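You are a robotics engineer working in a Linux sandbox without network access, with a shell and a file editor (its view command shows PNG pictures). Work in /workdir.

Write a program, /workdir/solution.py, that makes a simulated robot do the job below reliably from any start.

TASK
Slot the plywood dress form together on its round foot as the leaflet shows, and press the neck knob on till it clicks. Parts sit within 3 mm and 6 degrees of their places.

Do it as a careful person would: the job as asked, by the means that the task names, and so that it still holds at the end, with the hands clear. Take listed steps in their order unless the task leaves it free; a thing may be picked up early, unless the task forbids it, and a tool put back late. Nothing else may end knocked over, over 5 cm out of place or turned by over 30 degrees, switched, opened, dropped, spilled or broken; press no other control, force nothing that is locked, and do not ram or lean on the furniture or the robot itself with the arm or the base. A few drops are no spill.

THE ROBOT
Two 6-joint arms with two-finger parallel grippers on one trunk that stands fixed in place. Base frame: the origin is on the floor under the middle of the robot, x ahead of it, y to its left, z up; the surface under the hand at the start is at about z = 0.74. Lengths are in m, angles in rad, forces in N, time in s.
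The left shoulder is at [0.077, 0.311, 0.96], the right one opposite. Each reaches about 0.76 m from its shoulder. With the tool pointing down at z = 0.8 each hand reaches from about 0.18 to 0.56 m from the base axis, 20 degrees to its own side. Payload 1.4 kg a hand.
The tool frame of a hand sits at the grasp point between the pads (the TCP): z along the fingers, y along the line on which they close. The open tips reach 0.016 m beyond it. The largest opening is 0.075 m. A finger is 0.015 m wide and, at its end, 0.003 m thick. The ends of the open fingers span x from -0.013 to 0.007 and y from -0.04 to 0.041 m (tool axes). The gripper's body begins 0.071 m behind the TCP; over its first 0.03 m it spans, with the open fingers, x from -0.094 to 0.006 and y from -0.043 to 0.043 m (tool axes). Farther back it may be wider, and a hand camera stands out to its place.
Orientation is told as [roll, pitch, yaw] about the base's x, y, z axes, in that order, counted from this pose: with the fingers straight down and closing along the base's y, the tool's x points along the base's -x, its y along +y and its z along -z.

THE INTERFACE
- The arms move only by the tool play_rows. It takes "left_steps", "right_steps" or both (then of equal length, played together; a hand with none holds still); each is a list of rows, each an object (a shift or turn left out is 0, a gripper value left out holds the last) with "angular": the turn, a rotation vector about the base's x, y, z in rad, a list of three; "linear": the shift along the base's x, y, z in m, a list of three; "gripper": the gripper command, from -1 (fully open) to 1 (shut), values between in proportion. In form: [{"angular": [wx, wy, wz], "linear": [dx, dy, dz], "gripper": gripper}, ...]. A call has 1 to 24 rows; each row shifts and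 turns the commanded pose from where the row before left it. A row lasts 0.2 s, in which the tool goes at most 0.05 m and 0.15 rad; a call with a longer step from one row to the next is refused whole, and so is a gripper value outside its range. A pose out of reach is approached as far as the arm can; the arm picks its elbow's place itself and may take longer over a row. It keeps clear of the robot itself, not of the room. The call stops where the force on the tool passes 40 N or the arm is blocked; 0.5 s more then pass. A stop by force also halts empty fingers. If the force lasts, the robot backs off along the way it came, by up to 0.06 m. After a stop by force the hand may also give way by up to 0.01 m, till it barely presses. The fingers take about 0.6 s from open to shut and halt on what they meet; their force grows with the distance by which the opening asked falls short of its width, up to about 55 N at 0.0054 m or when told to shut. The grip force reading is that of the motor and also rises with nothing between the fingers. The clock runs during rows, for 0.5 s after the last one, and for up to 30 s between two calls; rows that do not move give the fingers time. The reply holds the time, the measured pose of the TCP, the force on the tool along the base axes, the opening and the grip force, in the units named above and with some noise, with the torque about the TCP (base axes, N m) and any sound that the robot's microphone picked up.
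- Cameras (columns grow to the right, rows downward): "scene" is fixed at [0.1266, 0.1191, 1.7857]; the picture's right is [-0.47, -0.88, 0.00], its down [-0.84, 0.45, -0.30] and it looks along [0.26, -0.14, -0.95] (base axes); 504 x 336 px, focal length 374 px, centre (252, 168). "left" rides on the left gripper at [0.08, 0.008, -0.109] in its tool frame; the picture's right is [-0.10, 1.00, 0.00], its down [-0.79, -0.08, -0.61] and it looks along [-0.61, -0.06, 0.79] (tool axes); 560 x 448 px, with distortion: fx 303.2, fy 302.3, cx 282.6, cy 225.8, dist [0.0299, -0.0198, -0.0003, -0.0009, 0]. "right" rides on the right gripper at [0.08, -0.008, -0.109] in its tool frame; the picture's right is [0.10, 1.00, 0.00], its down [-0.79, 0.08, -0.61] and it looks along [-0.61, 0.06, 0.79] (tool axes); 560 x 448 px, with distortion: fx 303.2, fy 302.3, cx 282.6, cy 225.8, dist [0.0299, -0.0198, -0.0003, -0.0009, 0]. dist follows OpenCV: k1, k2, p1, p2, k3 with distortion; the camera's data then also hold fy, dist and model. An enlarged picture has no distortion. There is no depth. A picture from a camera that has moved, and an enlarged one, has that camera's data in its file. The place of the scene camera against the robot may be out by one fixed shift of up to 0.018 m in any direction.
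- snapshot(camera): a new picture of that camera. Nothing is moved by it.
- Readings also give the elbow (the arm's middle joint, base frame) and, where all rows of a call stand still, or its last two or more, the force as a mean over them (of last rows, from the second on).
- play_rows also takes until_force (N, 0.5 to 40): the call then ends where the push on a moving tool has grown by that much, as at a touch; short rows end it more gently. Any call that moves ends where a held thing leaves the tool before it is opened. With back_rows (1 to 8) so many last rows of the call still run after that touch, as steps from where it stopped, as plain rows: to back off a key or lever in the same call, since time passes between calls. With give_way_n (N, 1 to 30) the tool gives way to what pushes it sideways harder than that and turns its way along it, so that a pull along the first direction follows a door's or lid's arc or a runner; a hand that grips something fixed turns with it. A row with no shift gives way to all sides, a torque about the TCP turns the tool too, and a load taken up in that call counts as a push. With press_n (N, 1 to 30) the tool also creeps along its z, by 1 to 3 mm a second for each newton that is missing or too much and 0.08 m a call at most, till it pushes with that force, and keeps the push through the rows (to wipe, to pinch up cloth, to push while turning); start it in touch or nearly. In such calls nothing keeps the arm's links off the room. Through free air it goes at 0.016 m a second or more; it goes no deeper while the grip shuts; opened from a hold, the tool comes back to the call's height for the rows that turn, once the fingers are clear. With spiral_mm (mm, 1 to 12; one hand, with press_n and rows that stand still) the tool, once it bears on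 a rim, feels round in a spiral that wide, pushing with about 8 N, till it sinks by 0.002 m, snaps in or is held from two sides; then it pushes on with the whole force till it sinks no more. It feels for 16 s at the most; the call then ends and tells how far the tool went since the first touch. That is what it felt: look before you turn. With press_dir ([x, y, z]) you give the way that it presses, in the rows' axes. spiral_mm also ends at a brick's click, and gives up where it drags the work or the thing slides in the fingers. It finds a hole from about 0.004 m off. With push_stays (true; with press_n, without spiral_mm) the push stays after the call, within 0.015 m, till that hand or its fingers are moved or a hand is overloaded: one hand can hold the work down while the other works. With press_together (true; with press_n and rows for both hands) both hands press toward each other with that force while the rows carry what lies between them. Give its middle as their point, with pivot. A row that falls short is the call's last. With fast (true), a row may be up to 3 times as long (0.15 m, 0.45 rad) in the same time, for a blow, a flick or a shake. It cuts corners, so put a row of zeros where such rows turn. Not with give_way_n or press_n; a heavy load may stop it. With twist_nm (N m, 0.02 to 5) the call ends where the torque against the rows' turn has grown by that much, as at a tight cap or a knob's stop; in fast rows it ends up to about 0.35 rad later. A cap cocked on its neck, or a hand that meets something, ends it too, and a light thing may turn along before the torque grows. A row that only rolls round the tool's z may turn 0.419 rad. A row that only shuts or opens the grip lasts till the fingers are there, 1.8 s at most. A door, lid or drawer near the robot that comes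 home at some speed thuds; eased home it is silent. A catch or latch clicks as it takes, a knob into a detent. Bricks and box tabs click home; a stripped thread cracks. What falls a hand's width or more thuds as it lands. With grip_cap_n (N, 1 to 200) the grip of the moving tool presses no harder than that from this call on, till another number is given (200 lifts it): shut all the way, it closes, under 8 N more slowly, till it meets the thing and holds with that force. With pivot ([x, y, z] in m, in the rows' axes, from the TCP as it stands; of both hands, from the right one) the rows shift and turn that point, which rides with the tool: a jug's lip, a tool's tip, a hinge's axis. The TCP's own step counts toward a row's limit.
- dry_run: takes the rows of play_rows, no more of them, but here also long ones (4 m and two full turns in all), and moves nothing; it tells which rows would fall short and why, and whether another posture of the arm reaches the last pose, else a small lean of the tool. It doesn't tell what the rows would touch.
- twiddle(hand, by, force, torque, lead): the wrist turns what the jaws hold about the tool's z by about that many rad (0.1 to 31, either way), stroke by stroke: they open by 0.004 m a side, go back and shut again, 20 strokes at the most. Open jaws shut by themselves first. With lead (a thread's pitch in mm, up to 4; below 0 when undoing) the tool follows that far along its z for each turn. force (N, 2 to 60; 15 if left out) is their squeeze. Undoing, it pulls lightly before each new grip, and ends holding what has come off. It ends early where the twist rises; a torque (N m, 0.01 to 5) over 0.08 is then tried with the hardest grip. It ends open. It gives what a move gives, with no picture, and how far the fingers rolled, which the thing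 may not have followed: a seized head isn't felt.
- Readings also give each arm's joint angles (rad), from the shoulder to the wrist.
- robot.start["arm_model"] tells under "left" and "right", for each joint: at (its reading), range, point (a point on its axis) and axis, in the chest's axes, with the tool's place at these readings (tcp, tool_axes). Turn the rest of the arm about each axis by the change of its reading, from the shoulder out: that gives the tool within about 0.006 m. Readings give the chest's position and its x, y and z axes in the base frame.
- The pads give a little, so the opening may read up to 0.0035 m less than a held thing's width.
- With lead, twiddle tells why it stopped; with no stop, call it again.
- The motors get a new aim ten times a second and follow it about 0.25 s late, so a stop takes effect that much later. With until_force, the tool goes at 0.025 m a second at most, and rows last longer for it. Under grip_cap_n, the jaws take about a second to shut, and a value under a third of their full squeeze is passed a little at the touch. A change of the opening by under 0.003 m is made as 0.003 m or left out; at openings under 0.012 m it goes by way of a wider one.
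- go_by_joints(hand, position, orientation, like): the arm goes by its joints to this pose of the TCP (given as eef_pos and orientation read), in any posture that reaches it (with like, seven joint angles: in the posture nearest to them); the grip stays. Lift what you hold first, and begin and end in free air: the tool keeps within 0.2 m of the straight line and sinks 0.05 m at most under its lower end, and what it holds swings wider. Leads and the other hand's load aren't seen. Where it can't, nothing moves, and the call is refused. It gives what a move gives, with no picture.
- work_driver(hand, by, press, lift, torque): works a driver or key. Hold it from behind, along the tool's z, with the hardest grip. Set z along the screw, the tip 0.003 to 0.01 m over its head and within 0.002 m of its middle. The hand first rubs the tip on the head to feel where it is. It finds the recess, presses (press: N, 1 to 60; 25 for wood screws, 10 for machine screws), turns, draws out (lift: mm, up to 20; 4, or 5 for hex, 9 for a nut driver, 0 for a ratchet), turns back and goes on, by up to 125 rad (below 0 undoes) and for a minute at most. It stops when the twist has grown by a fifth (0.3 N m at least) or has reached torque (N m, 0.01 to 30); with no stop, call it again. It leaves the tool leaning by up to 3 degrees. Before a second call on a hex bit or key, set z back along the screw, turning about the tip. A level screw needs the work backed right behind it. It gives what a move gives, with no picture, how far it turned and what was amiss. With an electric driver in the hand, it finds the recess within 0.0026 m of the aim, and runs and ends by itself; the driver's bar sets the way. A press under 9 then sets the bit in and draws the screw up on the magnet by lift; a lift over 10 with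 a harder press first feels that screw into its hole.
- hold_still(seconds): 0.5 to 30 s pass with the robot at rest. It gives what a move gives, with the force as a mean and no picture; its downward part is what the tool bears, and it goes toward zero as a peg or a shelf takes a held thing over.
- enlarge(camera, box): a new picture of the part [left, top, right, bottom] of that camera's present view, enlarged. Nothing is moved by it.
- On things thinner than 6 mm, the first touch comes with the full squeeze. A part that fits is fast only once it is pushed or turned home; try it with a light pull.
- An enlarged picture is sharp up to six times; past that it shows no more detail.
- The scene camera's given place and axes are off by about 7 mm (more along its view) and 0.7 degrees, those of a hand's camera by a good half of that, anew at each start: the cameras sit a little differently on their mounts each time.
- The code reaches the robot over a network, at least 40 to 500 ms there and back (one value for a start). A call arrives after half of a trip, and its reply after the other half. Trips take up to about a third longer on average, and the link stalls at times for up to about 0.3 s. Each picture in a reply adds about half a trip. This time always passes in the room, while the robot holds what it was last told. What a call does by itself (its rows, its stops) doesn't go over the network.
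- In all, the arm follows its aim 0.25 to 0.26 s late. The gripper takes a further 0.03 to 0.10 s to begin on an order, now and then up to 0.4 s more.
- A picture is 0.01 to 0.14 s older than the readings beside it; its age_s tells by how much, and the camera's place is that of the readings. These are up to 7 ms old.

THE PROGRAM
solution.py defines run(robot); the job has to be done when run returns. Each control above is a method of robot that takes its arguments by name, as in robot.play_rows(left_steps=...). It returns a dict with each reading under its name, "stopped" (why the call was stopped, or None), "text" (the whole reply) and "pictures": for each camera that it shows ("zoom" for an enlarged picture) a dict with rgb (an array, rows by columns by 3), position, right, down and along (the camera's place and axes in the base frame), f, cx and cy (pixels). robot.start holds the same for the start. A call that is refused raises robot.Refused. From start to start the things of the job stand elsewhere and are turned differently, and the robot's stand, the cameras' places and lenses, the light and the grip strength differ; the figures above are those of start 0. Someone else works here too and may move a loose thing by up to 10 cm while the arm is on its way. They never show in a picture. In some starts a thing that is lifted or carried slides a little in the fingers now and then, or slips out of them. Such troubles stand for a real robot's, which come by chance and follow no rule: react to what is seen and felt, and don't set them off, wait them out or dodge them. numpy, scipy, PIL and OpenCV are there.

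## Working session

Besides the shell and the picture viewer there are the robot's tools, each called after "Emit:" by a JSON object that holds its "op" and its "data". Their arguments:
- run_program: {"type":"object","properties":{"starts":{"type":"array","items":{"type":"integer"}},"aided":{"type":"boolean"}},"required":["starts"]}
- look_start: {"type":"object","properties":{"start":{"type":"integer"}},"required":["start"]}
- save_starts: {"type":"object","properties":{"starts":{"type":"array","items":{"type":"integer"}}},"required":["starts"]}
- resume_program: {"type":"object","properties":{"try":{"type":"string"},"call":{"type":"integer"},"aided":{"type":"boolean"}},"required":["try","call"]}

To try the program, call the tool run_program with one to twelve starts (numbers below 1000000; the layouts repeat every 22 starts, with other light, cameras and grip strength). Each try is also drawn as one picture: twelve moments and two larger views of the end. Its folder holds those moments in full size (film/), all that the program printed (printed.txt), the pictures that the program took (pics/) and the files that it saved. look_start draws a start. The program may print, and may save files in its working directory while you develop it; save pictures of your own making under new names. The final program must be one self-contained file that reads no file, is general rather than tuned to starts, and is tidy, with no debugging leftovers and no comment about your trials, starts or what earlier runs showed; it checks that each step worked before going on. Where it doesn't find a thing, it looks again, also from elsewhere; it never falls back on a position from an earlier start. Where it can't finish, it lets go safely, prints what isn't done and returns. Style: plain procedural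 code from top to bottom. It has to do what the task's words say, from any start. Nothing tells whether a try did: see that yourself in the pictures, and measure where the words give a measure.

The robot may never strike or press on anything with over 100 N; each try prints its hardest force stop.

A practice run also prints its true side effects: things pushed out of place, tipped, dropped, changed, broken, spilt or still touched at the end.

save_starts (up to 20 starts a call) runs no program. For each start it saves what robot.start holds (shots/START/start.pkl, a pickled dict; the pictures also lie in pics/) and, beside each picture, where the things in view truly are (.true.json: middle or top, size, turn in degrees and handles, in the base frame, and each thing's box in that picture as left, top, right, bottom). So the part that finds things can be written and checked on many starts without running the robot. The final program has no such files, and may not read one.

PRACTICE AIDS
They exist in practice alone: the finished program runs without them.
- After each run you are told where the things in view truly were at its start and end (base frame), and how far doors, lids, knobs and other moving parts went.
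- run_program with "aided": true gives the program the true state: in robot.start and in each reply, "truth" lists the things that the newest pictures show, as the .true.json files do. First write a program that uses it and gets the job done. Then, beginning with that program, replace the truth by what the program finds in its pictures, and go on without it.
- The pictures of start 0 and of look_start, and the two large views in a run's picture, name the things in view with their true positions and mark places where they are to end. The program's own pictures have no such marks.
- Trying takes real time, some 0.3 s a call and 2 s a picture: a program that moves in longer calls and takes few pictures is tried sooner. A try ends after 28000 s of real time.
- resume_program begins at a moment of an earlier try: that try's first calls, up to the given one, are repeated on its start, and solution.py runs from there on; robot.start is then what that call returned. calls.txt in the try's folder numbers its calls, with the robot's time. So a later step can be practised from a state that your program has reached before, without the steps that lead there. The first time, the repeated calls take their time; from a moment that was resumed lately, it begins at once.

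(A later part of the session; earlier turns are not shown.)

```bash
cd /workdir; cat dev/lg.sh; dev/lg.sh 033_start1033 32 100 "^--\|saw" | cut -c1-170 | head -120
```

```text
#!/bin/bash
# lg.sh run from_view to_view [grep -v pattern]
awk -v a=$2 -v b=$3 '/^-- view/{n=$3} n>=a && n<=b' /workdir/runs/$1/log.txt | grep -v -E "${4:-^$}" | sed -E 's/ +/ /g; s/\[ /[/g' | cut -c1-${W:-170}
-- view 32 left f=525 call 102 t=198
 saw tall skirt n1 sup 0.98 col 0.96 share 0.53 off [-0.71 0.03 0.04] [0.41 -1.45 0.02]
 play left 23 rows [-18.3 -235.75 89.26] at [577.9 30.7 1002.1] F [5.7, -1.9, 1.6] open 0.0248 lag 7 
 play right 27 rows [207.33 367.93 -82.8 ] at [500.6 -58.2 909.7] F [0.3, -0.6, 0.9] open 0.0749 lag 4 
-- view 33 right f=464 call 108 t=212
 saw tall skirt n1 sup 0.94 col 0.95 share 0.90 off [0.06 0.1 0.4 ] [-0.32 0.47 0.88]
 saw short skirt n1 sup 0.86 col 0.66 share 0.72 off [0.08 -0.1 -0.46] [0.73 0.29 0.05]
-- view 34 left f=553 call 109 t=214
 saw tall skirt n1 sup 0.96 col 0.99 share 0.53 off [-0.03 0.03 -0.11] [-0.05 0.09 0.02]
LOWER tall skirt True h 116.8 aside 0.92 angle 0.87 lag 7.4
 play left 5 rows [-0.41 -0.63 -10.75] at [577.2 30.1 991.6] F [2.8, -0.6, 0.5] open 0.0248 lag 7 
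-- view 35 right f=501 call 111 t=217
 saw tall skirt n1 sup 0.93 col 0.94 share 0.91 off [0.09 -0.02 0.18] [0.21 0.19 0.06]
 saw short skirt n1 sup 0.88 col 0.66 share 0.68 off [-0.09 -0.02 -0.02] [0.29 -0.39 -0.1 ]
-- view 36 left f=554 call 112 t=220
 saw tall skirt n1 sup 0.97 col 0.99 share 0.53 off [-0.05 0.03 -0.12] [-0.06 -0.02 0.01]
LOWER tall skirt True h 106.6 aside 0.42 angle 0.19 lag 6.9
 play left 5 rows [-0.03 -0.35 -21.61] at [576.8 30. 969.9] F [2.2, -0.5, 0.9] open 0.0248 lag 7 
-- view 37 right f=507 call 114 t=223
 saw tall skirt n1 sup 0.91 col 0.90 share 0.82 off [-0.12 0.05 -0.04] [-0.51 -0.96 0.33]
 saw short skirt n1 sup 0.88 col 0.56 share 0.65 off [-0.02 -0.12 -0.14] [-0.24 -0.02 -0.14]
 saw foot n1 sup 0.97 col 1.00 share 0.25 off [0.05 -0. -0.16] [0.04 -0.11 0.35]
-- view 38 left f=555 call 115 t=225
 saw tall skirt n1 sup 0.97 col 0.99 share 0.53 off [-0.06 -0. -0.04] [0.03 0.04 0.02]
LOWER tall skirt True h 85.1 aside 0.52 angle 0.22 lag 7.0
 play left 5 rows [0.26 -0.44 -24.16] at [577.8 29.2 951.6] F [0.8, -0.2, 0.3] open 0.0248 lag 1 
-- view 39 right f=526 call 117 t=229
 saw tall skirt n1 sup 0.89 col 0.83 share 0.75 off [-0.08 0.06 -0.05] [-1.12 -0.65 0.34]
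 saw short skirt n1 sup 0.89 col 0.48 share 0.49 off [-0.1 0.02 -0.04] [-0.2 -0.09 -0.05]
 saw foot n1 sup 0.99 col 1.00 share 0.30 off [0.05 0.05 -0.01] [-0.22 -0.24 0.2 ]
-- view 40 left f=555 call 118 t=232
 saw tall skirt n1 sup 0.96 col 0.99 share 0.52 off [-0.1 0. -0.1] [0.02 -0.04 0.01]
LOWER tall skirt True h 66.9 aside 2.14 angle 0.66 lag 1.5
 play left 2 rows [-0.53 0.34 -5.96] at [577.3 28.7 947.1] F [-8.3, 2.3, -1.1] open 0.0248 lag 1 
-- view 41 right f=538 call 120 t=235
 saw tall skirt n1 sup 0.90 col 0.78 share 0.73 off [0.06 -0.13 0.14] [0.27 0.38 0.83]
 saw short skirt n1 sup 0.89 col 0.45 share 0.47 off [0. 0. -0.12] [-0.04 -0.05 -0.04]
 saw foot n1 sup 0.97 col 1.00 share 0.30 off [0.03 0.04 0.11] [-0.2 -0.05 0.08]
-- view 42 left f=555 call 121 t=237
 saw tall skirt n1 sup 0.98 col 1.00 share 0.51 off [-0.08 0.03 -0.03] [-0.06 -0.05 -0.02]
LOWER tall skirt True h 63.0 aside 0.84 angle 0.56 lag 0.5
 play left 5 rows [-0.06 0.53 -2.04] at [576.7 29.8 942.2] F [1.6, 0.0, 0.4] open 0.0248 lag 3 
 play left 6 rows [0.54 -0.58 2.91] at [577.1 29. 946.7] F [3.9, -0.5, 1.6] open 0.0248 lag 1 
-- view 43 right f=537 call 124 t=243
 saw tall skirt n1 sup 0.88 col 0.75 share 0.79 off [0.01 0.01 0.04] [-0.35 -0.41 -0.67]
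 saw short skirt n1 sup 0.89 col 0.43 share 0.46 off [0.06 -0.3 -0.07] [-0.05 -0.09 0.23]
 saw foot n1 sup 1.00 col 0.99 share 0.30 off [0.03 0.02 0.02] [-0.14 0.01 0.17]
-- view 44 left f=555 call 125 t=245
 saw tall skirt n1 sup 0.99 col 0.99 share 0.50 off [-0.12 0.01 -0.1 ] [-0.01 -0.1 0.03]
LOWER tall skirt True h 61.8 aside 0.75 angle 0.21 lag 1.1
 play left 5 rows [0.44 0.07 -23.88] at [578.4 28.8 924.1] F [0.9, -0.7, 1.7] open 0.0248 lag 1 
-- view 45 right f=607 call 127 t=248
 saw tall skirt n1 sup 0.86 col 0.70 share 0.65 off [1.52 0.24 0.11] [-0.93 3.06 0.62]
 saw short skirt n1 sup 0.94 col 0.39 share 0.51 off [-0.07 0.14 0.08] [0.14 -0.04 -0.35]
 saw foot n1 sup 0.99 col 1.00 share 0.31 off [0.02 0.01 0.01] [0.12 -0.3 0.13]
-- view 46 left f=553 call 128 t=250
 saw tall skirt n1 sup 0.99 col 0.98 share 0.42 off [0.61 -0.12 -0.04] [0.28 1.51 0.04]
 saw short skirt n1 sup 0.94 col 1.00 share 0.09 off [0. 0.01 0.14] [0.04 -0.03 -0.07]
LOWER tall skirt True h 39.7 aside 1.49 angle 1.08 lag 0.7
 play left 6 rows [-1.13 0.26 -1.71] at [577.7 29.3 919.7] F [2.2, -0.2, 0.2] open 0.0248 lag 2 
 play left 6 rows [-0.43 -0.25 2.73] at [577.3 29.6 922.3] F [3.6, -2.0, 2.0] open 0.0248 lag 3 
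-- view 47 right f=613 call 131 t=256
 saw tall skirt n1 sup 0.85 col 0.69 share 0.71 off [0.38 0.11 0.22] [-1.15 0.04 -0.78]
 saw short skirt n1 sup 0.90 col 0.40 share 0.52 off [-0.46 0.11 0.09] [0.58 -0.03 0.2 ]
 saw foot n1 sup 0.99 col 1.00 share 0.31 off [0.04 0.02 -0.04] [0.28 -0.09 0.29]
-- view 48 left f=555 call 132 t=258
 saw tall skirt n1 sup 0.98 col 0.98 share 0.42 off [0.32 -0.06 -0.03] [0.12 0.83 0.12]
 saw short skirt n1 sup 1.00 col 1.00 share 0.25 off [-0.36 -0. -0.87] [-0.11 0.8 0.24]
LOWER tall skirt True h 36.5 aside 1.63 angle 0.57 lag 2.7
 play left 5 rows [-1.23 -0.69 -20.62] at [576.8 29.7 905.4] F [0.3, -0.3, 2.0] open 0.0248 lag 3 
-- view 49 right f=680 call 134 t=261
 saw tall skirt n1 sup 0.89 col 0.40 share 0.57 off [0.08 0.07 -0.12] [-1.2 -0.89 1.25]
 saw short skirt n1 sup 0.91 col 0.47 share 0.55 off [-0.27 -0.39 0.32] [0.05 -0.34 0.05]
 saw foot n1 sup 0.99 col 1.00 share 0.31 off [0.03 0.03 0.15] [0.17 0.09 0.1 ]
-- view 50 left f=556 call 135 t=264
 saw tall skirt n1 sup 0.95 col 0.98 share 0.45 off [0.18 -0.08 0.16] [0.15 0.54 0.1 ]
 saw short skirt n1 sup 0.99 col 1.00 share 0.31 off [0.61 0.09 -1.15] [0.16 0.2 -0.13]
LOWER tall skirt True h 20.4 aside 1.35 angle 1.10 lag 2.8
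 play left 1 rows [0.25 -0.5 -4.51] at [577.7 28.7 904.7] F [-7.9, 2.4, -0.1] open 0.0248 lag 6 
-- view 51 right f=681 call 137 t=266
 saw tall skirt n1 sup 0.88 col 0.38 share 0.57 off [0.08 0.08 0.02] [-0.28 0.09 1.41]
 saw short skirt n1 sup 0.91 col 0.51 share 0.55 off [0.1 -0.62 0.71] [0.12 -0.32 0.07]
 saw foot n1 sup 0.99 col 1.00 share 0.31 off [0.01 0.04 0.48] [-0.41 0.15 -0.04]
-- view 52 left f=556 call 138 t=268
 saw tall skirt n1 sup 0.95 col 0.98 share 0.44 off [0.14 -0.08 0.17] [0.13 0.37 0.04]
 saw short skirt n1 sup 1.00 col 1.00 share 0.18 off [-0.2 0.02 1.06] [0.14 -1.28 -0.01]
LOWER tall skirt True h 20.6 aside 0.92 angle 0.62 lag 5.8
 play left 1 rows [0.25 -0.34 -4.69] at [578.1 28.4 904.4] F [-7.3, 3.4, 1.9] open 0.0248 lag 10 
-- view 53 right f=680 call 140 t=271
 saw tall skirt n1 sup 0.91 col 0.38 share 0.57 off [0.03 -0.06 0.31] [0.49 0.22 0.71]
 saw short skirt n1 sup 0.92 col 0.52 share 0.54 off [0.26 -0.34 0.18] [0.3 -0.28 -0.1 ]
 saw foot n1 sup 0.99 col 1.00 share 0.30 off [0.01 0.04 0.3 ] [-0.3 0.08 -0.04]
-- view 54 left f=556 call 141 t=273
 saw tall skirt n1 sup 0.97 col 0.98 share 0.42 off [0.14 -0.03 0.08] [0.03 0.33 0.01]
 saw short skirt n1 sup 1.00 col 1.00 share 0.16 off [0.11 -0.01 0.26] [0.01 -0.14 0.03]
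LOWER tall skirt True h 20.8 aside 1.14 angle 0.84 lag 10.0
 play left 1 rows [0.1 -0.35 -4.85] at [579.1 28.7 904.8] F [4.4, 1.2, 3.9] open 0.0248 lag 15 
-- view 55 right f=677 call 143 t=275
 saw tall skirt n1 sup 0.90 col 0.38 share 0.56 off [0.05 0.02 0.05] [-0.25 0.38 -0.48]
 saw short skirt n1 sup 0.91 col 0.52 share 0.55 off [0.29 -0.16 0.09] [0.12 -0.44 -0.2 ]
 saw foot n1 sup 0.99 col 1.00 share 0.31 off [0.01 0.03 0.18] [-0.17 -0.02 -0. ]
-- view 56 left f=556 call 144 t=277
 saw tall skirt n1 sup 0.94 col 0.98 share 0.42 off [0.08 -0.04 0.04] [0.07 0.24 0.04]
 saw short skirt n1 sup 1.00 col 1.00 share 0.16 off [0.24 -0. 0.28] [0.04 -0.37 -0.03]
LOWER tall skirt True h 20.9 aside 1.14 angle 0.79 lag 15.3
 play left 2 rows [3.29 2.05 14.82] at [578.3 29.4 905.2] F [-4.8, 1.1, -1.2] open 0.0248 lag 1 
 play left 3 rows [-0.01 0.12 17.05] at [579.6 29.9 915.9] F [4.3, -1.3, -0.7] open 0.0248 lag 6 
-- view 57 right f=632 call 147 t=281
 saw tall skirt n1 sup 0.89 col 0.63 share 0.60 off [0.04 0.07 -0.03] [-0.24 -0.53 -1.56]
 saw short skirt n1 sup 0.88 col 0.50 share 0.52 off [-0.18 0.28 0.5 ] [0.48 0.1 -0.06]
 saw foot n1 sup 0.99 col 1.00 share 0.31 off [0.01 -0. -0.08] [0.18 -0.28 0.19]
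-- view 58 left f=556 call 148 t=282
 saw tall skirt n1 sup 0.98 col 0.96 share 0.42 off [0.16 -0.04 0.05] [0.07 0.4 0.07]
 saw short skirt n1 sup 1.00 col 1.00 share 0.13 off [-0.11 0.02 0.32] [0.06 0.26 0.05]
LOWER tall skirt True h 30.6 aside 0.25 angle 0.62 lag 6.5
 play left 3 rows [-1.17 -1.05 -14.59] at [578.7 29.4 905.4] F [1.2, -0.6, 0.3] open 0.0248 lag 3 
-- view 59 right f=681 call 150 t=285
 saw tall skirt n1 sup 0.92 col 0.52 share 0.53 off [0. 0.03 0.04] [0.2 0.28 0.93]
 saw short skirt n1 sup 0.92 col 0.58 share 0.55 off [0.54 0.35 0.12] [-0.05 -0.14 -0.39]
 saw foot n1 sup 0.99 col 1.00 share 0.30 off [-0. 0.03 0.04] [-0.31 -0.3 -0.01]
```

```bash
cd /workdir; dev/lg.sh 033_start1026 128 156 | cut -c1-170 | head -120
```

```text
-- view 128 right f=942 call 431 t=903
 saw small hoop n1 sup 1.08 col 0.36 share 1.00 off [0.03 0.07 0. ] [0.12 -0.86 0.26]
 play right 3 rows [-0.61 -1.23 -18.78] at [497.3 -139.5 770.7] F [-1.4, 0.0, 0.2] open 0.0749 lag 3 
 play right 6 rows [0.77 1.3 0.3 ] at [498.3 -137.8 772.7] F [0.5, -0.2, 0.9] open 0.0749 lag 4 
 play right 1 rows [0. 0. 0.] 1.0 at [498.2 -137.8 772.3] F [0.1, -0.9, 1.7] open 0.0617 lag 4 
 play right 6 rows [0.14 -0.13 39.84] at [496. -138.2 805.2] F [0.8, -0.1, -1.2] open 0.0617 lag 5 
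-- view 129 right f=883 call 436 t=909
 saw small hoop n1 sup 1.13 col 0.16 share 0.91 off [-0.56 0.17 0.07] [-0.43 0.34 -0.02]
 play right 21 rows [18.35 186. 102. ] at [516.7 48.6 915. ] F [0.0, -0.6, 1.6] open 0.0617 lag 5 
 play left 19 rows [146.32 -281.98 -33.95] at [450.7 139. 962.8] F [0.1, 1.7, 1.3] open 0.0751 lag 4 
-- view 130 left f=768 call 441 t=918
 saw small hoop n1 sup 1.03 col 0.27 share 0.63 off [-0.18 0.18 -0.55] [-0.93 -0.53 -0.65]
 saw tall skirt n1 sup 0.93 col 1.00 share 0.38 off [-0.3 0.02 0.89] [0.32 -0.03 -0.12]
 saw short skirt n1 sup 0.93 col 0.52 share 0.37 off [0.08 -0.14 -0.31] [0.08 -0.05 -0.34]
 saw large hoop n1 sup 1.11 col 0.79 share 0.15 off [-0.12 0.09 -0.45] [0.13 -0.2 0.03]
 saw middle hoop n1 sup 1.13 col 0.93 share 0.58 off [0.01 0.02 -0.34] [-0.21 0.02 0.12]
-- view 131 right f=565 call 442 t=922
 saw small hoop n1 sup 1.12 col 0.12 share 0.91 off [0.03 -0.02 0.18] [0.02 0.04 -0.08]
 saw tall skirt n1 sup 0.91 col 0.46 share 0.38 off [0.07 -0.06 0.31] [0.43 -0.13 -0.26]
 saw short skirt n1 sup 0.92 col 0.75 share 0.18 off [0.05 0.06 -0.04] [0.03 0.1 -0.07]
 saw middle hoop n1 sup 1.08 col 0.98 share 0.35 off [0.05 -0.01 0.08] [0. -0.1 -0.03]
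LOWER small hoop True h 70.3 aside 2.53 angle 0.18 lag 4.5
 play right 5 rows [-2.71 -0.11 -17.33] at [514.8 47.4 896.4] F [0.8, -1.7, 0.3] open 0.0617 lag 3 
 play right 6 rows [-0.99 0.68 0.76] at [512.9 47.2 894. ] F [-1.8, -2.6, -0.1] open 0.0617 lag 1 
 play right 6 rows [0.73 0.7 2.53] at [514.6 49.6 900.8] F [1.1, 0.2, 1.2] open 0.0617 lag 5 
 play right 5 rows [-0.63 -1.22 -2.91] at [512.8 48.4 896.5] F [5.4, 3.8, 0.6] open 0.0617 lag 4 
 play right 6 rows [0.61 -0.2 0.4 ] at [514.3 48.9 897.7] F [0.2, -0.5, 0.4] open 0.0617 lag 5 
 play right 6 rows [-0.28 -0.5 -0.32] at [513. 47.5 894.6] F [0.1, 0.5, 0.5] open 0.0617 lag 3 
-- view 132 left f=877 call 449 t=933
 saw small hoop n1 sup 1.04 col 0.22 share 0.59 off [-0.07 0.11 -0.25] [-0.19 0.28 -0.54]
 saw tall skirt n1 sup 0.89 col 1.00 share 0.24 off [-0.17 0.06 0.35] [0.2 -0.56 -0.01]
 saw short skirt n1 sup 0.91 col 0.51 share 0.38 off [0.12 -0.11 -0.25] [0.18 0.09 -0.19]
 saw large hoop n1 sup 1.11 col 0.72 share 0.16 off [-0.09 0.04 -0.24] [-0.13 0.07 0.11]
 saw middle hoop n1 sup 1.12 col 0.87 share 0.58 off [0.06 0.02 -0.17] [-0.17 0.15 0.14]
-- view 133 right f=618 call 450 t=935
 saw small hoop n1 sup 1.11 col 0.12 share 0.91 off [0. -0.01 0.03] [-0.03 -0.01 -0. ]
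 saw tall skirt n1 sup 0.95 col 0.35 share 0.28 off [0.11 -0.02 -0.01] [-0.22 -0.17 -0.4 ]
 saw short skirt n1 sup 0.95 col 0.65 share 0.20 off [0.01 0.02 -0.07] [0.05 -0.08 -0.02]
 saw middle hoop n1 sup 1.10 col 0.98 share 0.43 off [-0.01 0.05 0.15] [-0.03 -0.19 0.12]
LOWER small hoop True h 50.3 aside 1.68 angle 0.28 lag 2.5
 play right 6 rows [1.56 0.27 2.73] at [514.2 47.1 896.5] F [1.4, 2.4, -0.2] open 0.0617 lag 2 
 play right 6 rows [0.34 0.68 0.82] at [515.7 48.2 901. ] F [-0.8, -0.6, -0.2] open 0.0617 lag 4 
 play right 5 rows [-0.95 -0.33 -2.95] at [514.7 48.5 896.6] F [1.6, 1.3, 0.4] open 0.0617 lag 3 
 play right 6 rows [-0.16 -0.56 0.56] at [513.3 47.1 896.3] F [0.0, 1.2, 0.2] open 0.0617 lag 3 
 play right 6 rows [0.71 0.42 0.6 ] at [514.2 47.5 896.1] F [-0.3, 0.0, 0.6] open 0.0617 lag 2 
-- view 134 left f=883 call 456 t=944
 saw small hoop n1 sup 1.05 col 0.19 share 0.59 off [-0.09 0.07 -0.07] [-0.2 0.57 0.04]
 saw tall skirt n1 sup 0.88 col 1.00 share 0.25 off [-0.18 0.05 0.35] [0.18 -0.19 0.14]
 saw short skirt n1 sup 0.91 col 0.52 share 0.37 off [0.12 -0.04 -0.26] [-0.04 0.02 -0.01]
 saw large hoop n1 sup 1.13 col 0.71 share 0.15 off [-0.12 0.03 -0.29] [-0.2 0. 0.19]
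 saw middle hoop n1 sup 1.13 col 0.87 share 0.58 off [-0.01 0.04 -0.19] [-0.25 0.29 0.26]
-- view 135 right f=613 call 457 t=946
 saw small hoop n1 sup 1.11 col 0.12 share 0.91 off [0.04 -0.03 0.06] [0.02 0.01 -0.02]
 saw tall skirt n1 sup 0.92 col 0.37 share 0.31 off [0.06 -0.03 -0.1 ] [-0.74 -0.3 -0.6 ]
 saw short skirt n1 sup 0.97 col 0.72 share 0.20 off [0.03 0.02 -0.19] [-0.03 -0.14 0.02]
 saw middle hoop n1 sup 1.08 col 0.96 share 0.41 off [-0.07 0.06 0.01] [-0.07 -0.33 0.18]
LOWER small hoop True h 52.0 aside 1.20 angle 0.11 lag 2.4
 play right 6 rows [1.02 -0.54 0.94] at [514.7 48. 899.4] F [0.3, 0.6, 0.6] open 0.0617 lag 4 
 play right 5 rows [0.47 -1.01 -2.36] at [515.4 47.5 897.3] F [0.0, 0.9, 0.7] open 0.0617 lag 5 
-- view 136 left f=892 call 460 t=950
 saw small hoop n1 sup 1.04 col 0.16 share 0.59 off [-0.02 0.03 -0.05] [0.34 0.08 -0.17]
 saw tall skirt n1 sup 0.90 col 1.00 share 0.26 off [-0.21 0.04 0.34] [0.14 -0.55 0.12]
 saw short skirt n1 sup 0.91 col 0.47 share 0.37 off [0.08 -0.07 -0.17] [0.08 0.08 0.03]
 saw large hoop n1 sup 1.11 col 0.69 share 0.13 off [-0.07 -0.04 -0.19] [-0.17 0.05 0.21]
 saw middle hoop n1 sup 1.12 col 0.85 share 0.55 off [-0.02 -0.02 -0.09] [-0.27 0.37 0.33]
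-- view 137 right f=605 call 461 t=952
 saw small hoop n1 sup 1.11 col 0.12 share 0.91 off [0.01 -0.05 -0. ] [0.04 0.02 0.01]
 saw tall skirt n1 sup 0.98 col 0.37 share 0.29 off [0.04 0.06 -0.04] [-0.41 -0.31 -0.36]
 saw short skirt n1 sup 0.95 col 0.67 share 0.20 off [-0. 0.01 -0.11] [-0.01 -0.14 0.02]
 saw middle hoop n1 sup 1.08 col 0.98 share 0.40 off [-0.14 -0.02 -0.07] [-0.06 -0.33 0.23]
LOWER small hoop True h 53.1 aside 1.02 angle 0.11 lag 4.8
 play right 6 rows [-0.02 -1.04 -0.21] at [516. 46.3 896.3] F [-1.0, 0.1, -0.4] open 0.0617 lag 4 
 play right 6 rows [-0.66 0.2 0.79] at [516.4 46.4 898.3] F [0.2, 0.2, 0.3] open 0.0617 lag 4 
 play right 6 rows [-0.87 0.11 -0.96] at [513.9 47.5 893.6] F [-5.6, -4.4, -0.1] open 0.0617 lag 4 
 play right 6 rows [1.08 -0.72 2.8 ] at [515.1 45.2 896.7] F [-5.7, -4.3, -1.0] open 0.0617 lag 3 
 play right 6 rows [0.07 0.87 0.24] at [515.9 46.8 898.4] F [5.8, 3.8, 0.3] open 0.0617 lag 3 
 play right 6 rows [-0.44 -0.07 -0.78] at [515.1 45.9 896.5] F [0.5, 0.8, 0.2] open 0.0617 lag 3 
-- view 138 left f=883 call 468 t=966
 saw small hoop n1 sup 1.03 col 0.19 share 0.59 off [0.03 0.14 -0.36] [-0.29 -0.93 0.1 ]
 saw tall skirt n1 sup 0.91 col 1.00 share 0.26 off [-0.22 0.07 0.35] [0.18 -0.47 0.12]
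 saw short skirt n1 sup 0.89 col 0.44 share 0.37 off [0.08 -0.05 -0.11] [0.07 0.08 -0.07]
 saw large hoop n1 sup 1.13 col 0.71 share 0.15 off [-0.12 -0.05 -0.1 ] [-0.3 0.16 0.27]
 saw middle hoop n1 sup 1.12 col 0.85 share 0.57 off [-0.02 -0.04 -0.02] [-0.27 0.4 0.34]
-- view 139 right f=615 call 469 t=968
 saw small hoop n1 sup 1.11 col 0.12 share 0.91 off [0.02 -0.03 0.18] [-0.05 0.02 -0. ]
 saw tall skirt n1 sup 0.94 col 0.37 share 0.28 off [0.16 0.03 0.08] [1.39 -0.03 0.23]
 saw short skirt n1 sup 0.95 col 0.65 share 0.20 off [-0.04 0.01 -0.01] [0.02 -0.07 0.07]
 saw middle hoop n1 sup 1.08 col 0.96 share 0.42 off [-0.01 -0.01 0.15] [-0.07 -0.19 0.2 ]
LOWER small hoop True h 52.2 aside 2.07 angle 0.11 lag 2.6
 play right 6 rows [-1.07 2.09 -28.14] at [514.6 47.5 872. ] F [-2.0, -1.9, 1.2] open 0.0617 lag 5 
-- view 140 left f=942 call 471 t=972
 saw small hoop n1 sup 1.04 col 0.16 share 0.53 off [-0.1 0.04 -0.19] [-0.16 -0.28 0.25]
 saw tall skirt n1 sup 0.91 col 1.00 share 0.33 off [-0.14 0.02 0.28] [0.11 -0.28 -0. ]
 saw short skirt n1 sup 0.94 col 0.45 share 0.24 off [0.04 -0.02 -0.26] [-0.03 -0.14 -0.27]
 saw large hoop n1 sup 1.12 col 0.61 share 0.19 off [-0.07 0.03 -0.15] [-0.14 0.04 0.11]
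 saw middle hoop n1 sup 1.12 col 0.84 share 0.58 off [0.03 -0.01 -0.09] [-0.18 0.21 0.17]
-- view 141 right f=548 call 472 t=974
 saw small hoop n1 sup 1.08 col 0.12 share 0.72 off [0.02 0.01 0.02] [-0.18 -0.03 0.04]
 saw tall skirt n1 sup 0.84 col 0.40 share 0.37 off [0.06 -0.06 -0.07] [0.07 -0.06 -0.13]
 saw short skirt n1 sup 0.97 col 0.68 share 0.18 off [0.03 0.02 -0.11] [0. -0.09 -0.01]
 saw large hoop n1 sup 1.12 col 0.74 share 0.18 off [0.02 -0.02 0.06] [0.12 -0.2 0.02]
 saw middle hoop n1 sup 1.02 col 0.83 share 0.67 off [-0.04 0.02 0.14] [-0.1 -0.15 0.14]
LOWER small hoop True h 28.0 aside 0.72 angle 0.39 lag 4.5
 play right 1 rows [-0.62 0.52 -4.07] at [514.6 48.3 867.9] F [-0.4, -0.2, 1.5] open 0.0617 lag 5 
-- view 142 left f=945 call 474 t=977
 saw small hoop n1 sup 1.07 col 0.14 share 0.52 off [-0.01 0.04 -0.18] [-0.43 -0.37 0.03]
 saw tall skirt n1 sup 0.90 col 1.00 share 0.33 off [-0.13 0.04 0.36] [0.13 -0.43 -0.22]
 saw short skirt n1 sup 0.94 col 0.45 share 0.25 off [0.07 -0.03 -0.26] [0.01 -0.09 -0.12]
 saw large hoop n1 sup 1.13 col 0.70 share 0.19 off [-0.02 0.01 -0.13] [-0.18 0.09 0.19]
 saw middle hoop n1 sup 1.12 col 0.85 share 0.59 off [0.04 -0.02 -0.09] [-0.18 0.24 0.21]
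-- view 143 right f=530 call 475 t=979
 saw small hoop n1 sup 1.02 col 0.12 share 0.72 off [0. -0.05 0.13] [0.08 0.03 -0.03]
 saw tall skirt n1 sup 0.85 col 0.24 share 0.38 off [0.21 0.07 -0.23] [0.53 0.48 0.47]
 saw short skirt n1 sup 0.97 col 0.36 share 0.20 off [-0.01 0.03 -0.04] [0.01 0.03 0.1 ]
 saw large hoop n1 sup 1.12 col 0.59 share 0.22 off [-0.02 0.1 0.23] [0.03 -0.08 0.03]
 saw middle hoop n1 sup 1.01 col 0.67 share 0.67 off [-0.01 0. 0.09] [-0.09 -0.07 0.11]
LOWER small hoop True h 23.7 aside 0.94 angle 0.23 lag 4.5
 play right 6 rows [-0.84 0.54 0.3 ] at [513.1 48. 866.5] F [-2.2, -1.2, 0.3] open 0.0617 lag 3 
 play right 6 rows [0.67 0.81 1.7 ] at [513.1 49. 867.3] F [-5.0, -3.3, 0.2] open 0.0614 lag 3 
-- view 144 left f=943 call 478 t=986
```

```bash
cd /workdir; dev/lg.sh 033_start1026 144 160 "saw (tall|short|large|middle)" | head -70; dev/lg.sh 033_start1033 60 100 "^-- |saw" | head -70; dev/lg.sh 033_start52102 80 90 "saw (tall|short|large)"| head -50
```

```text
-- view 144 left f=943 call 478 t=986
 MISS small hoop n1 sup 1.02 col 0.14 share 0.52 off [-0.43 -1.41 -2.98] [0.11 -0.31 0.25]
 saw tall skirt n1 sup 0.91 col 1.00 share 0.33 off [-0.12 0.05 0.35] [0.16 -0.39 -0.01]
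 saw short skirt n1 sup 0.91 col 0.42 share 0.25 off [0.11 0.01 -0.29] [-0. -0.24 -0.24]
 saw large hoop n1 sup 1.12 col 0.64 share 0.19 off [0.04 0.03 -0.2 ] [0.01 -0.02 -0.01]
 saw middle hoop n1 sup 1.12 col 0.80 share 0.58 off [0.06 -0.01 -0.06] [-0.06 0.06 0.06]
-- view 145 right f=529 call 479 t=988
 MISS small hoop n1 sup 1.04 col 0.10 share 0.71 off [-0.41 -1.53 -2.57] [0.18 0.02 -0.04]
 saw tall skirt n2 sup 0.83 col 0.40 share 0.37 off [0.18 0.01 -0.26] [-0.04 0.43 -0.32]
 saw short skirt n1 sup 0.91 col 0.56 share 0.20 off [0. -0. 0.06] [0.03 -0.08 -0.01]
 saw large hoop n1 sup 1.12 col 0.65 share 0.22 off [-0.08 0.01 0.15] [0.07 -0.06 -0.05]
 saw middle hoop n1 sup 1.04 col 0.79 share 0.67 off [-0.04 -0.05 0.1 ] [-0.02 -0. -0.03]
LOWER small hoop False h 23.4 aside 0.78 angle 0.23 lag 2.6
setback: the small hoop cannot be seen over the form
 play left 1 rows [1.24 -1.37 2.16] at [450.4 136.7 962.8] F [-2.4, 1.3, -1.2] open 0.0751 lag 2 
 play right 1 rows [-1.4 0.64 1.75] at [512.9 48.8 867.8] F [-1.7, -2.1, -0.6] open 0.0614 lag 1 
 play right 1 rows [0. 0. 0.] 1.0 at [512.9 48.9 867.7] F [-1.9, -0.8, 0.3] open 0.0614 lag 0 
 play right 6 rows [0.04 -0.23 39.14] at [513.2 49.5 901.2] F [-0.3, -0.6, -2.6] open 0.0614 lag 6 
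-- view 146 right f=826 call 484 t=994
 saw small hoop n1 sup 1.11 col 0.09 share 0.91 off [-0.39 -1.62 -2.85] [0.15 -0. 0.01]
 play left 13 rows [-97.53 -12.93 -25.94] at [353.1 124.7 937.5] F [-0.1, 0.1, 1.9] open 0.0751 lag 1 
-- view 147 left f=721 call 487 t=999
 saw foot n1 sup 0.92 col 0.84 share 0.39 off [0.06 0.13 -0.02] [-0.78 0.21 0.73]
 saw short skirt n1 sup 0.85 col 0.74 share 0.36 off [0.06 0.04 -0.09] [-0.03 -0.2 -0.09]
 saw tall skirt n1 sup 0.87 col 0.25 share 0.38 off [-0.09 -0.08 0.1 ] [-0.04 -0.12 -0.11]
 saw large hoop n1 sup 1.08 col 0.90 share 0.62 off [0.08 -0.03 0.08] [0.14 0.03 0.06]
 saw middle hoop n1 sup 1.09 col 0.93 share 0.67 off [-0.01 -0.06 0.04] [0.1 -0.05 -0.05]
 play left 28 rows [-50.26 298.02 54.83] at [301.8 423.4 989.6] F [1.7, -0.3, 1.0] open 0.0751 lag 3 
 play right 1 rows [0.55 -1.27 5.27] at [512.8 48.3 907. ] F [-5.1, -4.1, -2.6] open 0.0614 lag 5 
 play left 17 rows [168.06 -274.31 -32.15] at [470.4 149.1 959.9] F [-0.6, 0.7, 1.4] open 0.0751 lag 2 
-- view 148 left f=816 call 495 t=1013
 saw small hoop n1 sup 1.05 col 0.12 share 0.64 off [-0.02 0. -0.41] [-0.87 -0.37 -1. ]
 saw tall skirt n1 sup 0.96 col 1.00 share 0.32 off [0.07 -0.07 -0.12] [-0.11 0.43 -0.13]
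 saw short skirt n1 sup 0.88 col 0.56 share 0.33 off [-0.02 -0.04 -0.45] [0.01 -0.26 -0.17]
 saw large hoop n1 sup 1.13 col 0.75 share 0.14 off [-0.05 0.06 -0.14] [0.22 -0.27 -0.08]
 saw middle hoop n1 sup 1.13 col 0.84 share 0.55 off [0.02 0.05 -0.01] [-0.09 0.12 0.12]
-- view 149 right f=585 call 496 t=1015
 saw small hoop n1 sup 1.12 col 0.08 share 0.91 off [0.02 -0.05 -0.01] [-0.02 -0.01 -0.07]
 saw tall skirt n1 sup 0.94 col 0.45 share 0.37 off [0.1 -0.05 0.07] [0.65 -0.07 -0.18]
 saw short skirt n1 sup 0.99 col 0.79 share 0.19 off [-0.03 -0. 0.06] [0.02 -0.02 0.03]
 saw middle hoop n1 sup 1.10 col 0.98 share 0.34 off [-0.05 0.08 0.07] [-0.03 -0.09 0.07]
LOWER small hoop True h 63.6 aside 0.78 angle 0.09 lag 4.1
 play right 5 rows [0.64 0.21 -10.66] at [514.7 49.7 904.3] F [0.7, 0.3, 0.4] open 0.0614 lag 4 
 play right 5 rows [-1.05 -0.92 -6.67] at [512.8 48.7 897.4] F [-4.7, -3.4, -1.1] open 0.0614 lag 3 
 play right 6 rows [0.69 0.03 0.18] at [512.4 47.2 896.2] F [1.8, -0.1, 0.5] open 0.0614 lag 2 
 play right 6 rows [1.01 1.22 1.14] at [513.5 48.5 896.6] F [0.1, 1.2, 0.1] open 0.0614 lag 1 
-- view 150 left f=900 call 501 t=1022
 saw small hoop n1 sup 1.04 col 0.12 share 0.62 off [-0.1 0. 0.01] [-0.27 0.32 0.07]
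 saw tall skirt n1 sup 0.94 col 1.00 share 0.25 off [-0.01 -0.11 0.04] [-0.12 -0.11 -0.2 ]
 saw short skirt n1 sup 0.90 col 0.62 share 0.33 off [0.07 -0.12 -0.17] [0.11 -0.39 -0.17]
 saw large hoop n1 sup 1.11 col 0.72 share 0.14 off [0.02 -0. -0.04] [0.11 -0.07 0.03]
 saw middle hoop n1 sup 1.13 col 0.87 share 0.54 off [0.02 0.01 0.01] [-0.09 0.25 0.22]
-- view 151 right f=642 call 502 t=1024
 saw small hoop n1 sup 1.10 col 0.08 share 0.91 off [0.05 -0.07 -0.01] [-0.06 -0.01 0.01]
 saw tall skirt n1 sup 0.91 col 0.45 share 0.28 off [0.04 -0.04 0.04] [-0.4 -0.24 -0.44]
 saw short skirt n1 sup 1.00 col 0.86 share 0.19 off [-0.02 -0.01 0.11] [0.05 -0.08 0.01]
 saw middle hoop n1 sup 1.11 col 0.99 share 0.33 off [0.02 0.01 -0.02] [-0.03 -0.11 0.11]
LOWER small hoop True h 52.1 aside 0.99 angle 0.08 lag 1.5
 play right 6 rows [0.92 -0.23 0.84] at [515.6 49.3 899. ] F [-0.4, -0.1, -0.1] open 0.0614 lag 3 
 play right 6 rows [-1.19 -1.04 -1.56] at [512.9 47.5 894.7] F [-2.6, -1.6, -0.2] open 0.0614 lag 2 
 play right 6 rows [1.18 0.6 2.2 ] at [514.7 48. 896.9] F [2.8, 1.8, 0.4] open 0.0614 lag 2 
-- view 152 left f=905 call 506 t=1030
 saw small hoop n1 sup 1.04 col 0.12 share 0.63 off [-0.12 0.04 -0.04] [0.1 0.56 -0.69]
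 saw tall skirt n1 sup 0.96 col 1.00 share 0.25 off [-0.02 -0.05 0.03] [-0.06 -0.13 -0.26]
 saw short skirt n1 sup 0.87 col 0.56 share 0.33 off [-0.01 -0.15 -0.11] [0.25 -0.04 -0.04]
 saw large hoop n1 sup 1.13 col 0.71 share 0.13 off [-0.01 -0.03 -0.02] [-0.02 0.06 0.07]
 saw middle hoop n1 sup 1.12 col 0.82 share 0.53 off [0.03 -0.02 -0.01] [-0.13 0.38 0.28]
-- view 153 right f=645 call 507 t=1032
 saw small hoop n1 sup 1.10 col 0.08 share 0.90 off [0.05 -0.07 -0.05] [-0.13 -0.03 0.04]
 saw tall skirt n1 sup 0.97 col 0.32 share 0.28 off [0.03 -0.07 0.05] [-0.57 -0.17 -0.44]
LOWER tall skirt True h 21.2 aside 0.33 angle 0.40 lag 2.9
 play left 2 rows [0.53 -0.09 -5.22] at [578.7 29. 900.3] F [-7.1, 2.1, 0.0] open 0.0248 lag 2 
LOWER tall skirt True h 16.5 aside 0.35 angle 0.30 lag 2.5
 play left 4 rows [0.15 -0.06 -17.57] at [579.4 27.8 894.7] F [-3.3, 2.6, 2.3] open 0.0248 lag 10 
LOWER tall skirt True h 11.1 aside 0.42 angle 0.28 lag 10.0
 play left 3 rows [-0.21 0.6 -12.25] at [579.8 25.6 893.7] F [-1.3, 0.7, 4.9] open 0.0248 lag 21 
LOWER tall skirt True h 9.3 aside 0.74 angle 0.73 lag 21.5
 play left 3 rows [2.21 -3.32 21.09] at [579.7 26.5 890.5] F [1.9, -0.9, 0.3] open 0.0248 lag 3 
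 play left 1 rows [-0.03 0.05 6.7 ] at [579.8 26.6 891.5] F [-0.8, 0.3, -1.8] open 0.0248 lag 6 
LOWER tall skirt True h 5.3 aside 0.90 angle 0.68 lag 5.7
 play left 7 rows [-0.01 0.47 10.68] at [580.3 26.4 906.9] F [0.2, -0.9, 0.8] open 0.0248 lag 1 
 play left 5 rows [-0.52 0.62 -4.69] at [580.3 27.1 906.5] F [-0.1, -0.1, 0.5] open 0.0248 lag 4 
 play left 5 rows [-0.42 -0.07 -3.43] at [579.9 27.2 903.5] F [0.3, -0.8, 1.3] open 0.0248 lag 4 
LOWER tall skirt True h 17.7 aside 0.75 angle 0.39 lag 3.9
 play left 4 rows [-0.4 0.07 -18.81] at [580. 26. 894.9] F [-4.2, 2.3, 3.4] open 0.0248 lag 14 
LOWER tall skirt True h 10.0 aside 1.06 angle 0.46 lag 14.1
 play left 2 rows [1.68 -1.64 13.94] at [579.7 25.4 897.5] F [-2.6, 0.9, -1.0] open 0.0248 lag 3 
 play left 1 rows [-0.03 0.05 5.99] at [579.8 25.7 899.9] F [-3.7, 1.0, -1.4] open 0.0248 lag 4 
LOWER tall skirt True h 14.2 aside 0.14 angle 0.37 lag 3.6
 play left 4 rows [-1.09 0.22 -15.28] at [580.1 25.1 895.8] F [0.5, -0.2, 2.4] open 0.0248 lag 8 
LOWER tall skirt True h 9.9 aside 1.27 angle 0.74 lag 7.8
 play left 3 rows [-0.03 -0.06 -11.01] at [580. 24. 894.6] F [-1.1, 1.5, 5.0] open 0.0248 lag 18 
LOWER tall skirt True h 9.3 aside 0.91 angle 0.46 lag 17.5
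setback: the tall skirt would not go into its seat
 play left 2 rows [1.46 -1.61 17.39] at [580.1 24.7 896.3] F [-2.3, 1.0, 2.4] open 0.0248 lag 2 
 play left 1 rows [0. 0. 0.] 1.0 at [580. 24.5 896.1] F [0.0, -0.1, 1.5] open 0.0248 lag 0 
 play left 16 rows [-0.17 0.77 105.42] at [580.4 23.6 994. ] F [0.0, -0.1, -2.4] open 0.0248 lag 8 
 play right 1 rows [0.49 -1.92 1.23] at [499.9 -58.9 908.2] F [1.5, 1.0, 0.2] open 0.0749 lag 1 
 play right 9 rows [-81.45 2.73 27.01] at [418.3 -56.5 934.3] F [3.3, 1.6, 0.8] open 0.0749 lag 1 
 play right 30 rows [-123.81 -369.61 57.84] at [294.5 -426. 993. ] F [-0.1, 0.7, -1.4] open 0.0749 lag 0 
 play left 2 rows [-3.88 6.04 6.62] at [576.8 28.7 1000.6] F [7.1, -2.3, 1.7] open 0.0248 lag 8 
 play right 28 rows [216.57 381.31 -64.76] at [511.5 -45.7 932.1] F [0.7, 0.3, 0.7] open 0.0749 lag 4 
LOWER tall skirt True h 114.9 aside 2.10 angle 0.85 lag 9.0
 play left 1 rows [0.75 -3.1 -8.44] at [577.7 27.9 997.2] F [-7.4, 0.8, -2.5] open 0.0248 lag 3 
 play left 5 rows [-0.34 4.17 -6.25] at [577.6 30.8 988.3] F [1.8, -0.5, 0.6] open 0.0248 lag 3 
 play left 6 rows [-0.23 1.22 2.67] at [577.8 32.1 990.3] F [4.4, -1.1, 0.9] open 0.0248 lag 4 
LOWER tall skirt True h 105.6 aside 0.44 angle 0.16 lag 3.6
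 play left 5 rows [-0.01 0.23 -20.67] at [578. 32.5 975.4] F [1.1, -0.2, 1.3] open 0.0248 lag 3 
LOWER tall skirt True h 91.0 aside 1.17 angle 0.48 lag 2.8
 play left 2 rows [-0.15 0.05 -6.07] at [577.3 32.5 969.3] F [0.2, 1.2, 0.3] open 0.0248 lag 3 
LOWER tall skirt True h 85.2 aside 0.71 angle 0.46 lag 2.7
 play left 5 rows [0.26 -0.11 -24.34] at [577.9 32.1 944.6] F [1.8, 0.2, 0.0] open 0.0248 lag 3 
LOWER tall skirt True h 60.1 aside 1.06 angle 0.32 lag 2.6
 play left 6 rows [-0.56 0.79 0.86] at [577.7 32.5 944.2] F [0.9, 0.4, 0.4] open 0.0248 lag 2 
LOWER tall skirt True h 59.8 aside 0.56 angle 0.47 lag 2.2
 play left 5 rows [-0.47 0.43 -21.94] at [575.8 32.8 923. ] F [-0.6, -0.7, 0.4] open 0.0248 lag 2 
LOWER tall skirt True h 38.4 aside 0.80 angle 0.10 lag 2.5
LOWER tall skirt True h 38.6 aside 0.67 angle 0.15 lag 2.5
 play left 5 rows [-0.41 -0.94 -22.69] at [577.2 32.4 901.4] F [-0.7, 0.3, 0.3] open 0.0248 lag 3 
LOWER tall skirt True h 17.4 aside 0.60 angle 0.49 lag 3.3
 play left 4 rows [0.27 -0.53 -18.48] at [576.8 31.4 884.5] F [-0.2, -0.1, 0.8] open 0.0248 lag 5 
LOWER tall skirt True h 0.7 aside 0.14 angle 0.09 lag 4.6
 play left 1 rows [0. 0. 0.] -0.06666666666666665 at [577.1 31.8 884.1] F [0.6, -0.6, 0.4] open 0.04 lag 4 
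 play left 6 rows [0.02 0.27 40.11] at [575.6 32.3 915.8] F [-0.2, 0.4, -0.4] open 0.04 lag 5 
-- view 80 right f=684 call 242 t=589
 saw middle hoop n1 sup 1.09 col 0.95 share 1.00 off [0.03 -0.08 -0.02] [-0.42 0.89 0.24]
 play right 3 rows [-0.03 -0.6 -18.4 ] at [469.2 -180.7 761.2] F [-2.3, -1.8, 1.7] open 0.0336 lag 2 
 play right 6 rows [1.6 0.17 0.68] at [472.3 -179.1 763.2] F [-0.4, -0.5, 2.2] open 0.0336 lag 4 
 play right 6 rows [-1.49 -1.44 -1.33] at [470.3 -182.1 760.7] F [-2.7, 0.1, 1.9] open 0.0336 lag 3 
 play right 6 rows [0.42 1.24 0.93] at [470.7 -179.7 760.8] F [-0.2, -0.1, 2.8] open 0.0336 lag 2 
 play right 1 rows [0. 0. 0.] 1.0 at [471.9 -180.5 761.3] F [-0.5, -0.7, -0.6] open 0.0109 lag 2 
 play right 6 rows [0.35 -0.11 40. ] at [470.1 -180.4 796.9] F [0.0, -0.7, -1.3] open 0.0109 lag 3 
-- view 81 right f=643 call 249 t=598
 saw middle hoop n1 sup 1.09 col 1.00 share 0.93 off [-6.67 -1.46 -9.95] [2.44 0.78 2.72]
-- view 82 scene f=616 call 250 t=610
 saw foot n1 sup 0.85 col 0.21 share 0.50 off [0.06 0.01 0.28] [-0.7 1.17 0.32]
 saw short skirt n2 sup 0.63 col 0.98 share 0.51 off [-0.26 -0.67 -0.24] [0.58 -0.06 0.11]
 MISS tall skirt n2 sup 0.46 col 1.00 share 0.57 off [0.11 -0.2 -1.49] [-0.47 0.19 -0.32]
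 saw large hoop n1 sup 1.15 col 0.95 share 0.93 off [0.04 -0.18 -0.12] [0.11 -0.35 -0.81]
 saw small hoop n1 sup 1.05 col 1.00 share 1.00 off [0.08 0.09 -0.19] [0.53 -0.34 -0.19]
 saw wide bodice n2 sup 0.71 col 0.98 share 0.98 off [0.31 0.07 0.33] [-0.06 0.24 -0.01]
 MISS narrow bodice n2 sup 0.56 col 0.97 share 1.00 off [1.16 -0.64 1.42] [0.5 -0.42 0.07]
 saw knob n1 sup 0.96 col 0.62 share 1.00 off [-0. 0.12 -0.03] [0.04 -0.11 0.15]
 saw panel board n1 sup 1.00 col 0.92 share 0.78 off [0.13 0.05 -0. ] [0.2 -0.06 -0.47]
 saw hoop board n1 sup 0.88 col 0.98 share 0.82 off [0.1 -0.16 -0.11] [-0.73 -0.31 -0.21]
 play right 12 rows [-133.76 72.28 -14.63] at [338.7 -108. 787.1] F [1.1, 0.8, 0.7] open 0.0109 lag 3 
 play right 9 rows [-2.66 -0.15 -35.79] at [337.8 -106.8 754. ] F [0.2, -0.8, 2.7] open 0.0109 lag 6 
SETDOWN middle hoop [0.35 -0.14 0.75] 7
 play right 1 rows [3.3 1.06 5.12] at [338.3 -106.1 755.2] F [0.4, 0.5, -1.7] open 0.0109 lag 1 
 play right 1 rows [0. 0. 0.] 0.5466666666666666 at [338. -107.1 754.8] F [1.3, 0.6, -0.4] open 0.0168 lag 1 
 play right 9 rows [0.68 -0.01 59.96] at [338. -106.7 813.7] F [1.0, 0.3, -0.9] open 0.0168 lag 2 
-- view 83 right f=434 call 257 t=773
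 play right 1 rows [0. 0. 0.] -1.0 at [338.5 -106.3 814.5] F [0.7, -0.2, -0.4] open 0.075 lag 1 
 play right 14 rows [-86.55 -47.41 94.77] at [251.6 -155.3 909.8] F [1.6, 2.9, -0.2] open 0.075 lag 2 
-- view 84 right f=535 call 261 t=777
 saw foot n1 sup 1.00 col 1.00 share 0.15 off [-0.17 -0.13 -0.15] [-0.31 -2.17 1.47]
 saw small hoop n2 sup 0.77 col 1.00 share 1.00 off [0.24 -0.08 -0.14] [-0.84 0.57 -1.54]
 saw hoop board n1 sup 1.00 col 0.96 share 0.47 off [-0.21 0.23 0.13] [-0.18 -0.47 -0.08]
 FOUND middle hoop [(1.14, 0.97, 1.0)] 0.1s [343.35 -143.82 756.58] 0
 play right 34 rows [29.72 -264.55 74.8 ] at [282.1 -419.7 983.6] F [0.3, 0.9, -1.3] open 0.075 lag 2 
PLAN middle hoop left width 12 grip pitch 50 heading 5 tool tilt 50 part tilt 0
 play left 1 rows [0. 0. 0.] 0.09333333333333327 at [284.7 412.4 986.8] F [-0.5, -0.1, 0.1] open 0.0342 lag 2 
 play left 47 rows [48.49 -514.5 -184.13] at [332.9 -104.4 805.6] F [-0.1, -0.7, 0.4] open 0.0342 lag 4 
-- view 85 left f=665 call 269 t=802
 MISS middle hoop n3 sup 0.49 col 0.59 share 1.00 off [-2.55 -0.35 -1.51] [3.55 1.63 -10.02]
 saw small hoop n1 sup 0.88 col 1.00 share 0.86 off [-0.03 0.08 0.1 ] [0.13 0.23 -1.32]
 saw hoop board n2 sup 0.82 col 1.00 share 0.53 off [-0.09 0.08 0.24] [-0.55 1.39 0.15]
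setback: the middle hoop is not where it was
 play left 1 rows [1.32 -1.38 3.59] at [332.2 -105.3 807.9] F [1.7, -5.6, -1.4] open 0.0342 lag 3 
 play right 1 rows [0.15 -1.84 -0.94] at [282. -420.6 983.5] F [-0.3, 0.5, 0.6] open 0.075 lag 1 
 play left 1 rows [0. 0. 0.] -1.0 at [333.2 -104.5 806.7] F [-0.4, -1.0, 0.2] open 0.075 lag 2 
 play left 30 rows [-31.81 279.2 115.99] at [302.7 174.5 921.8] F [2.4, -1.1, 1.5] open 0.075 lag 3 
-- view 86 left f=731 call 276 t=810
 saw foot n1 sup 0.95 col 0.93 share 0.39 off [0.33 -0.23 -0. ] [0.93 1.39 -1.64]
```

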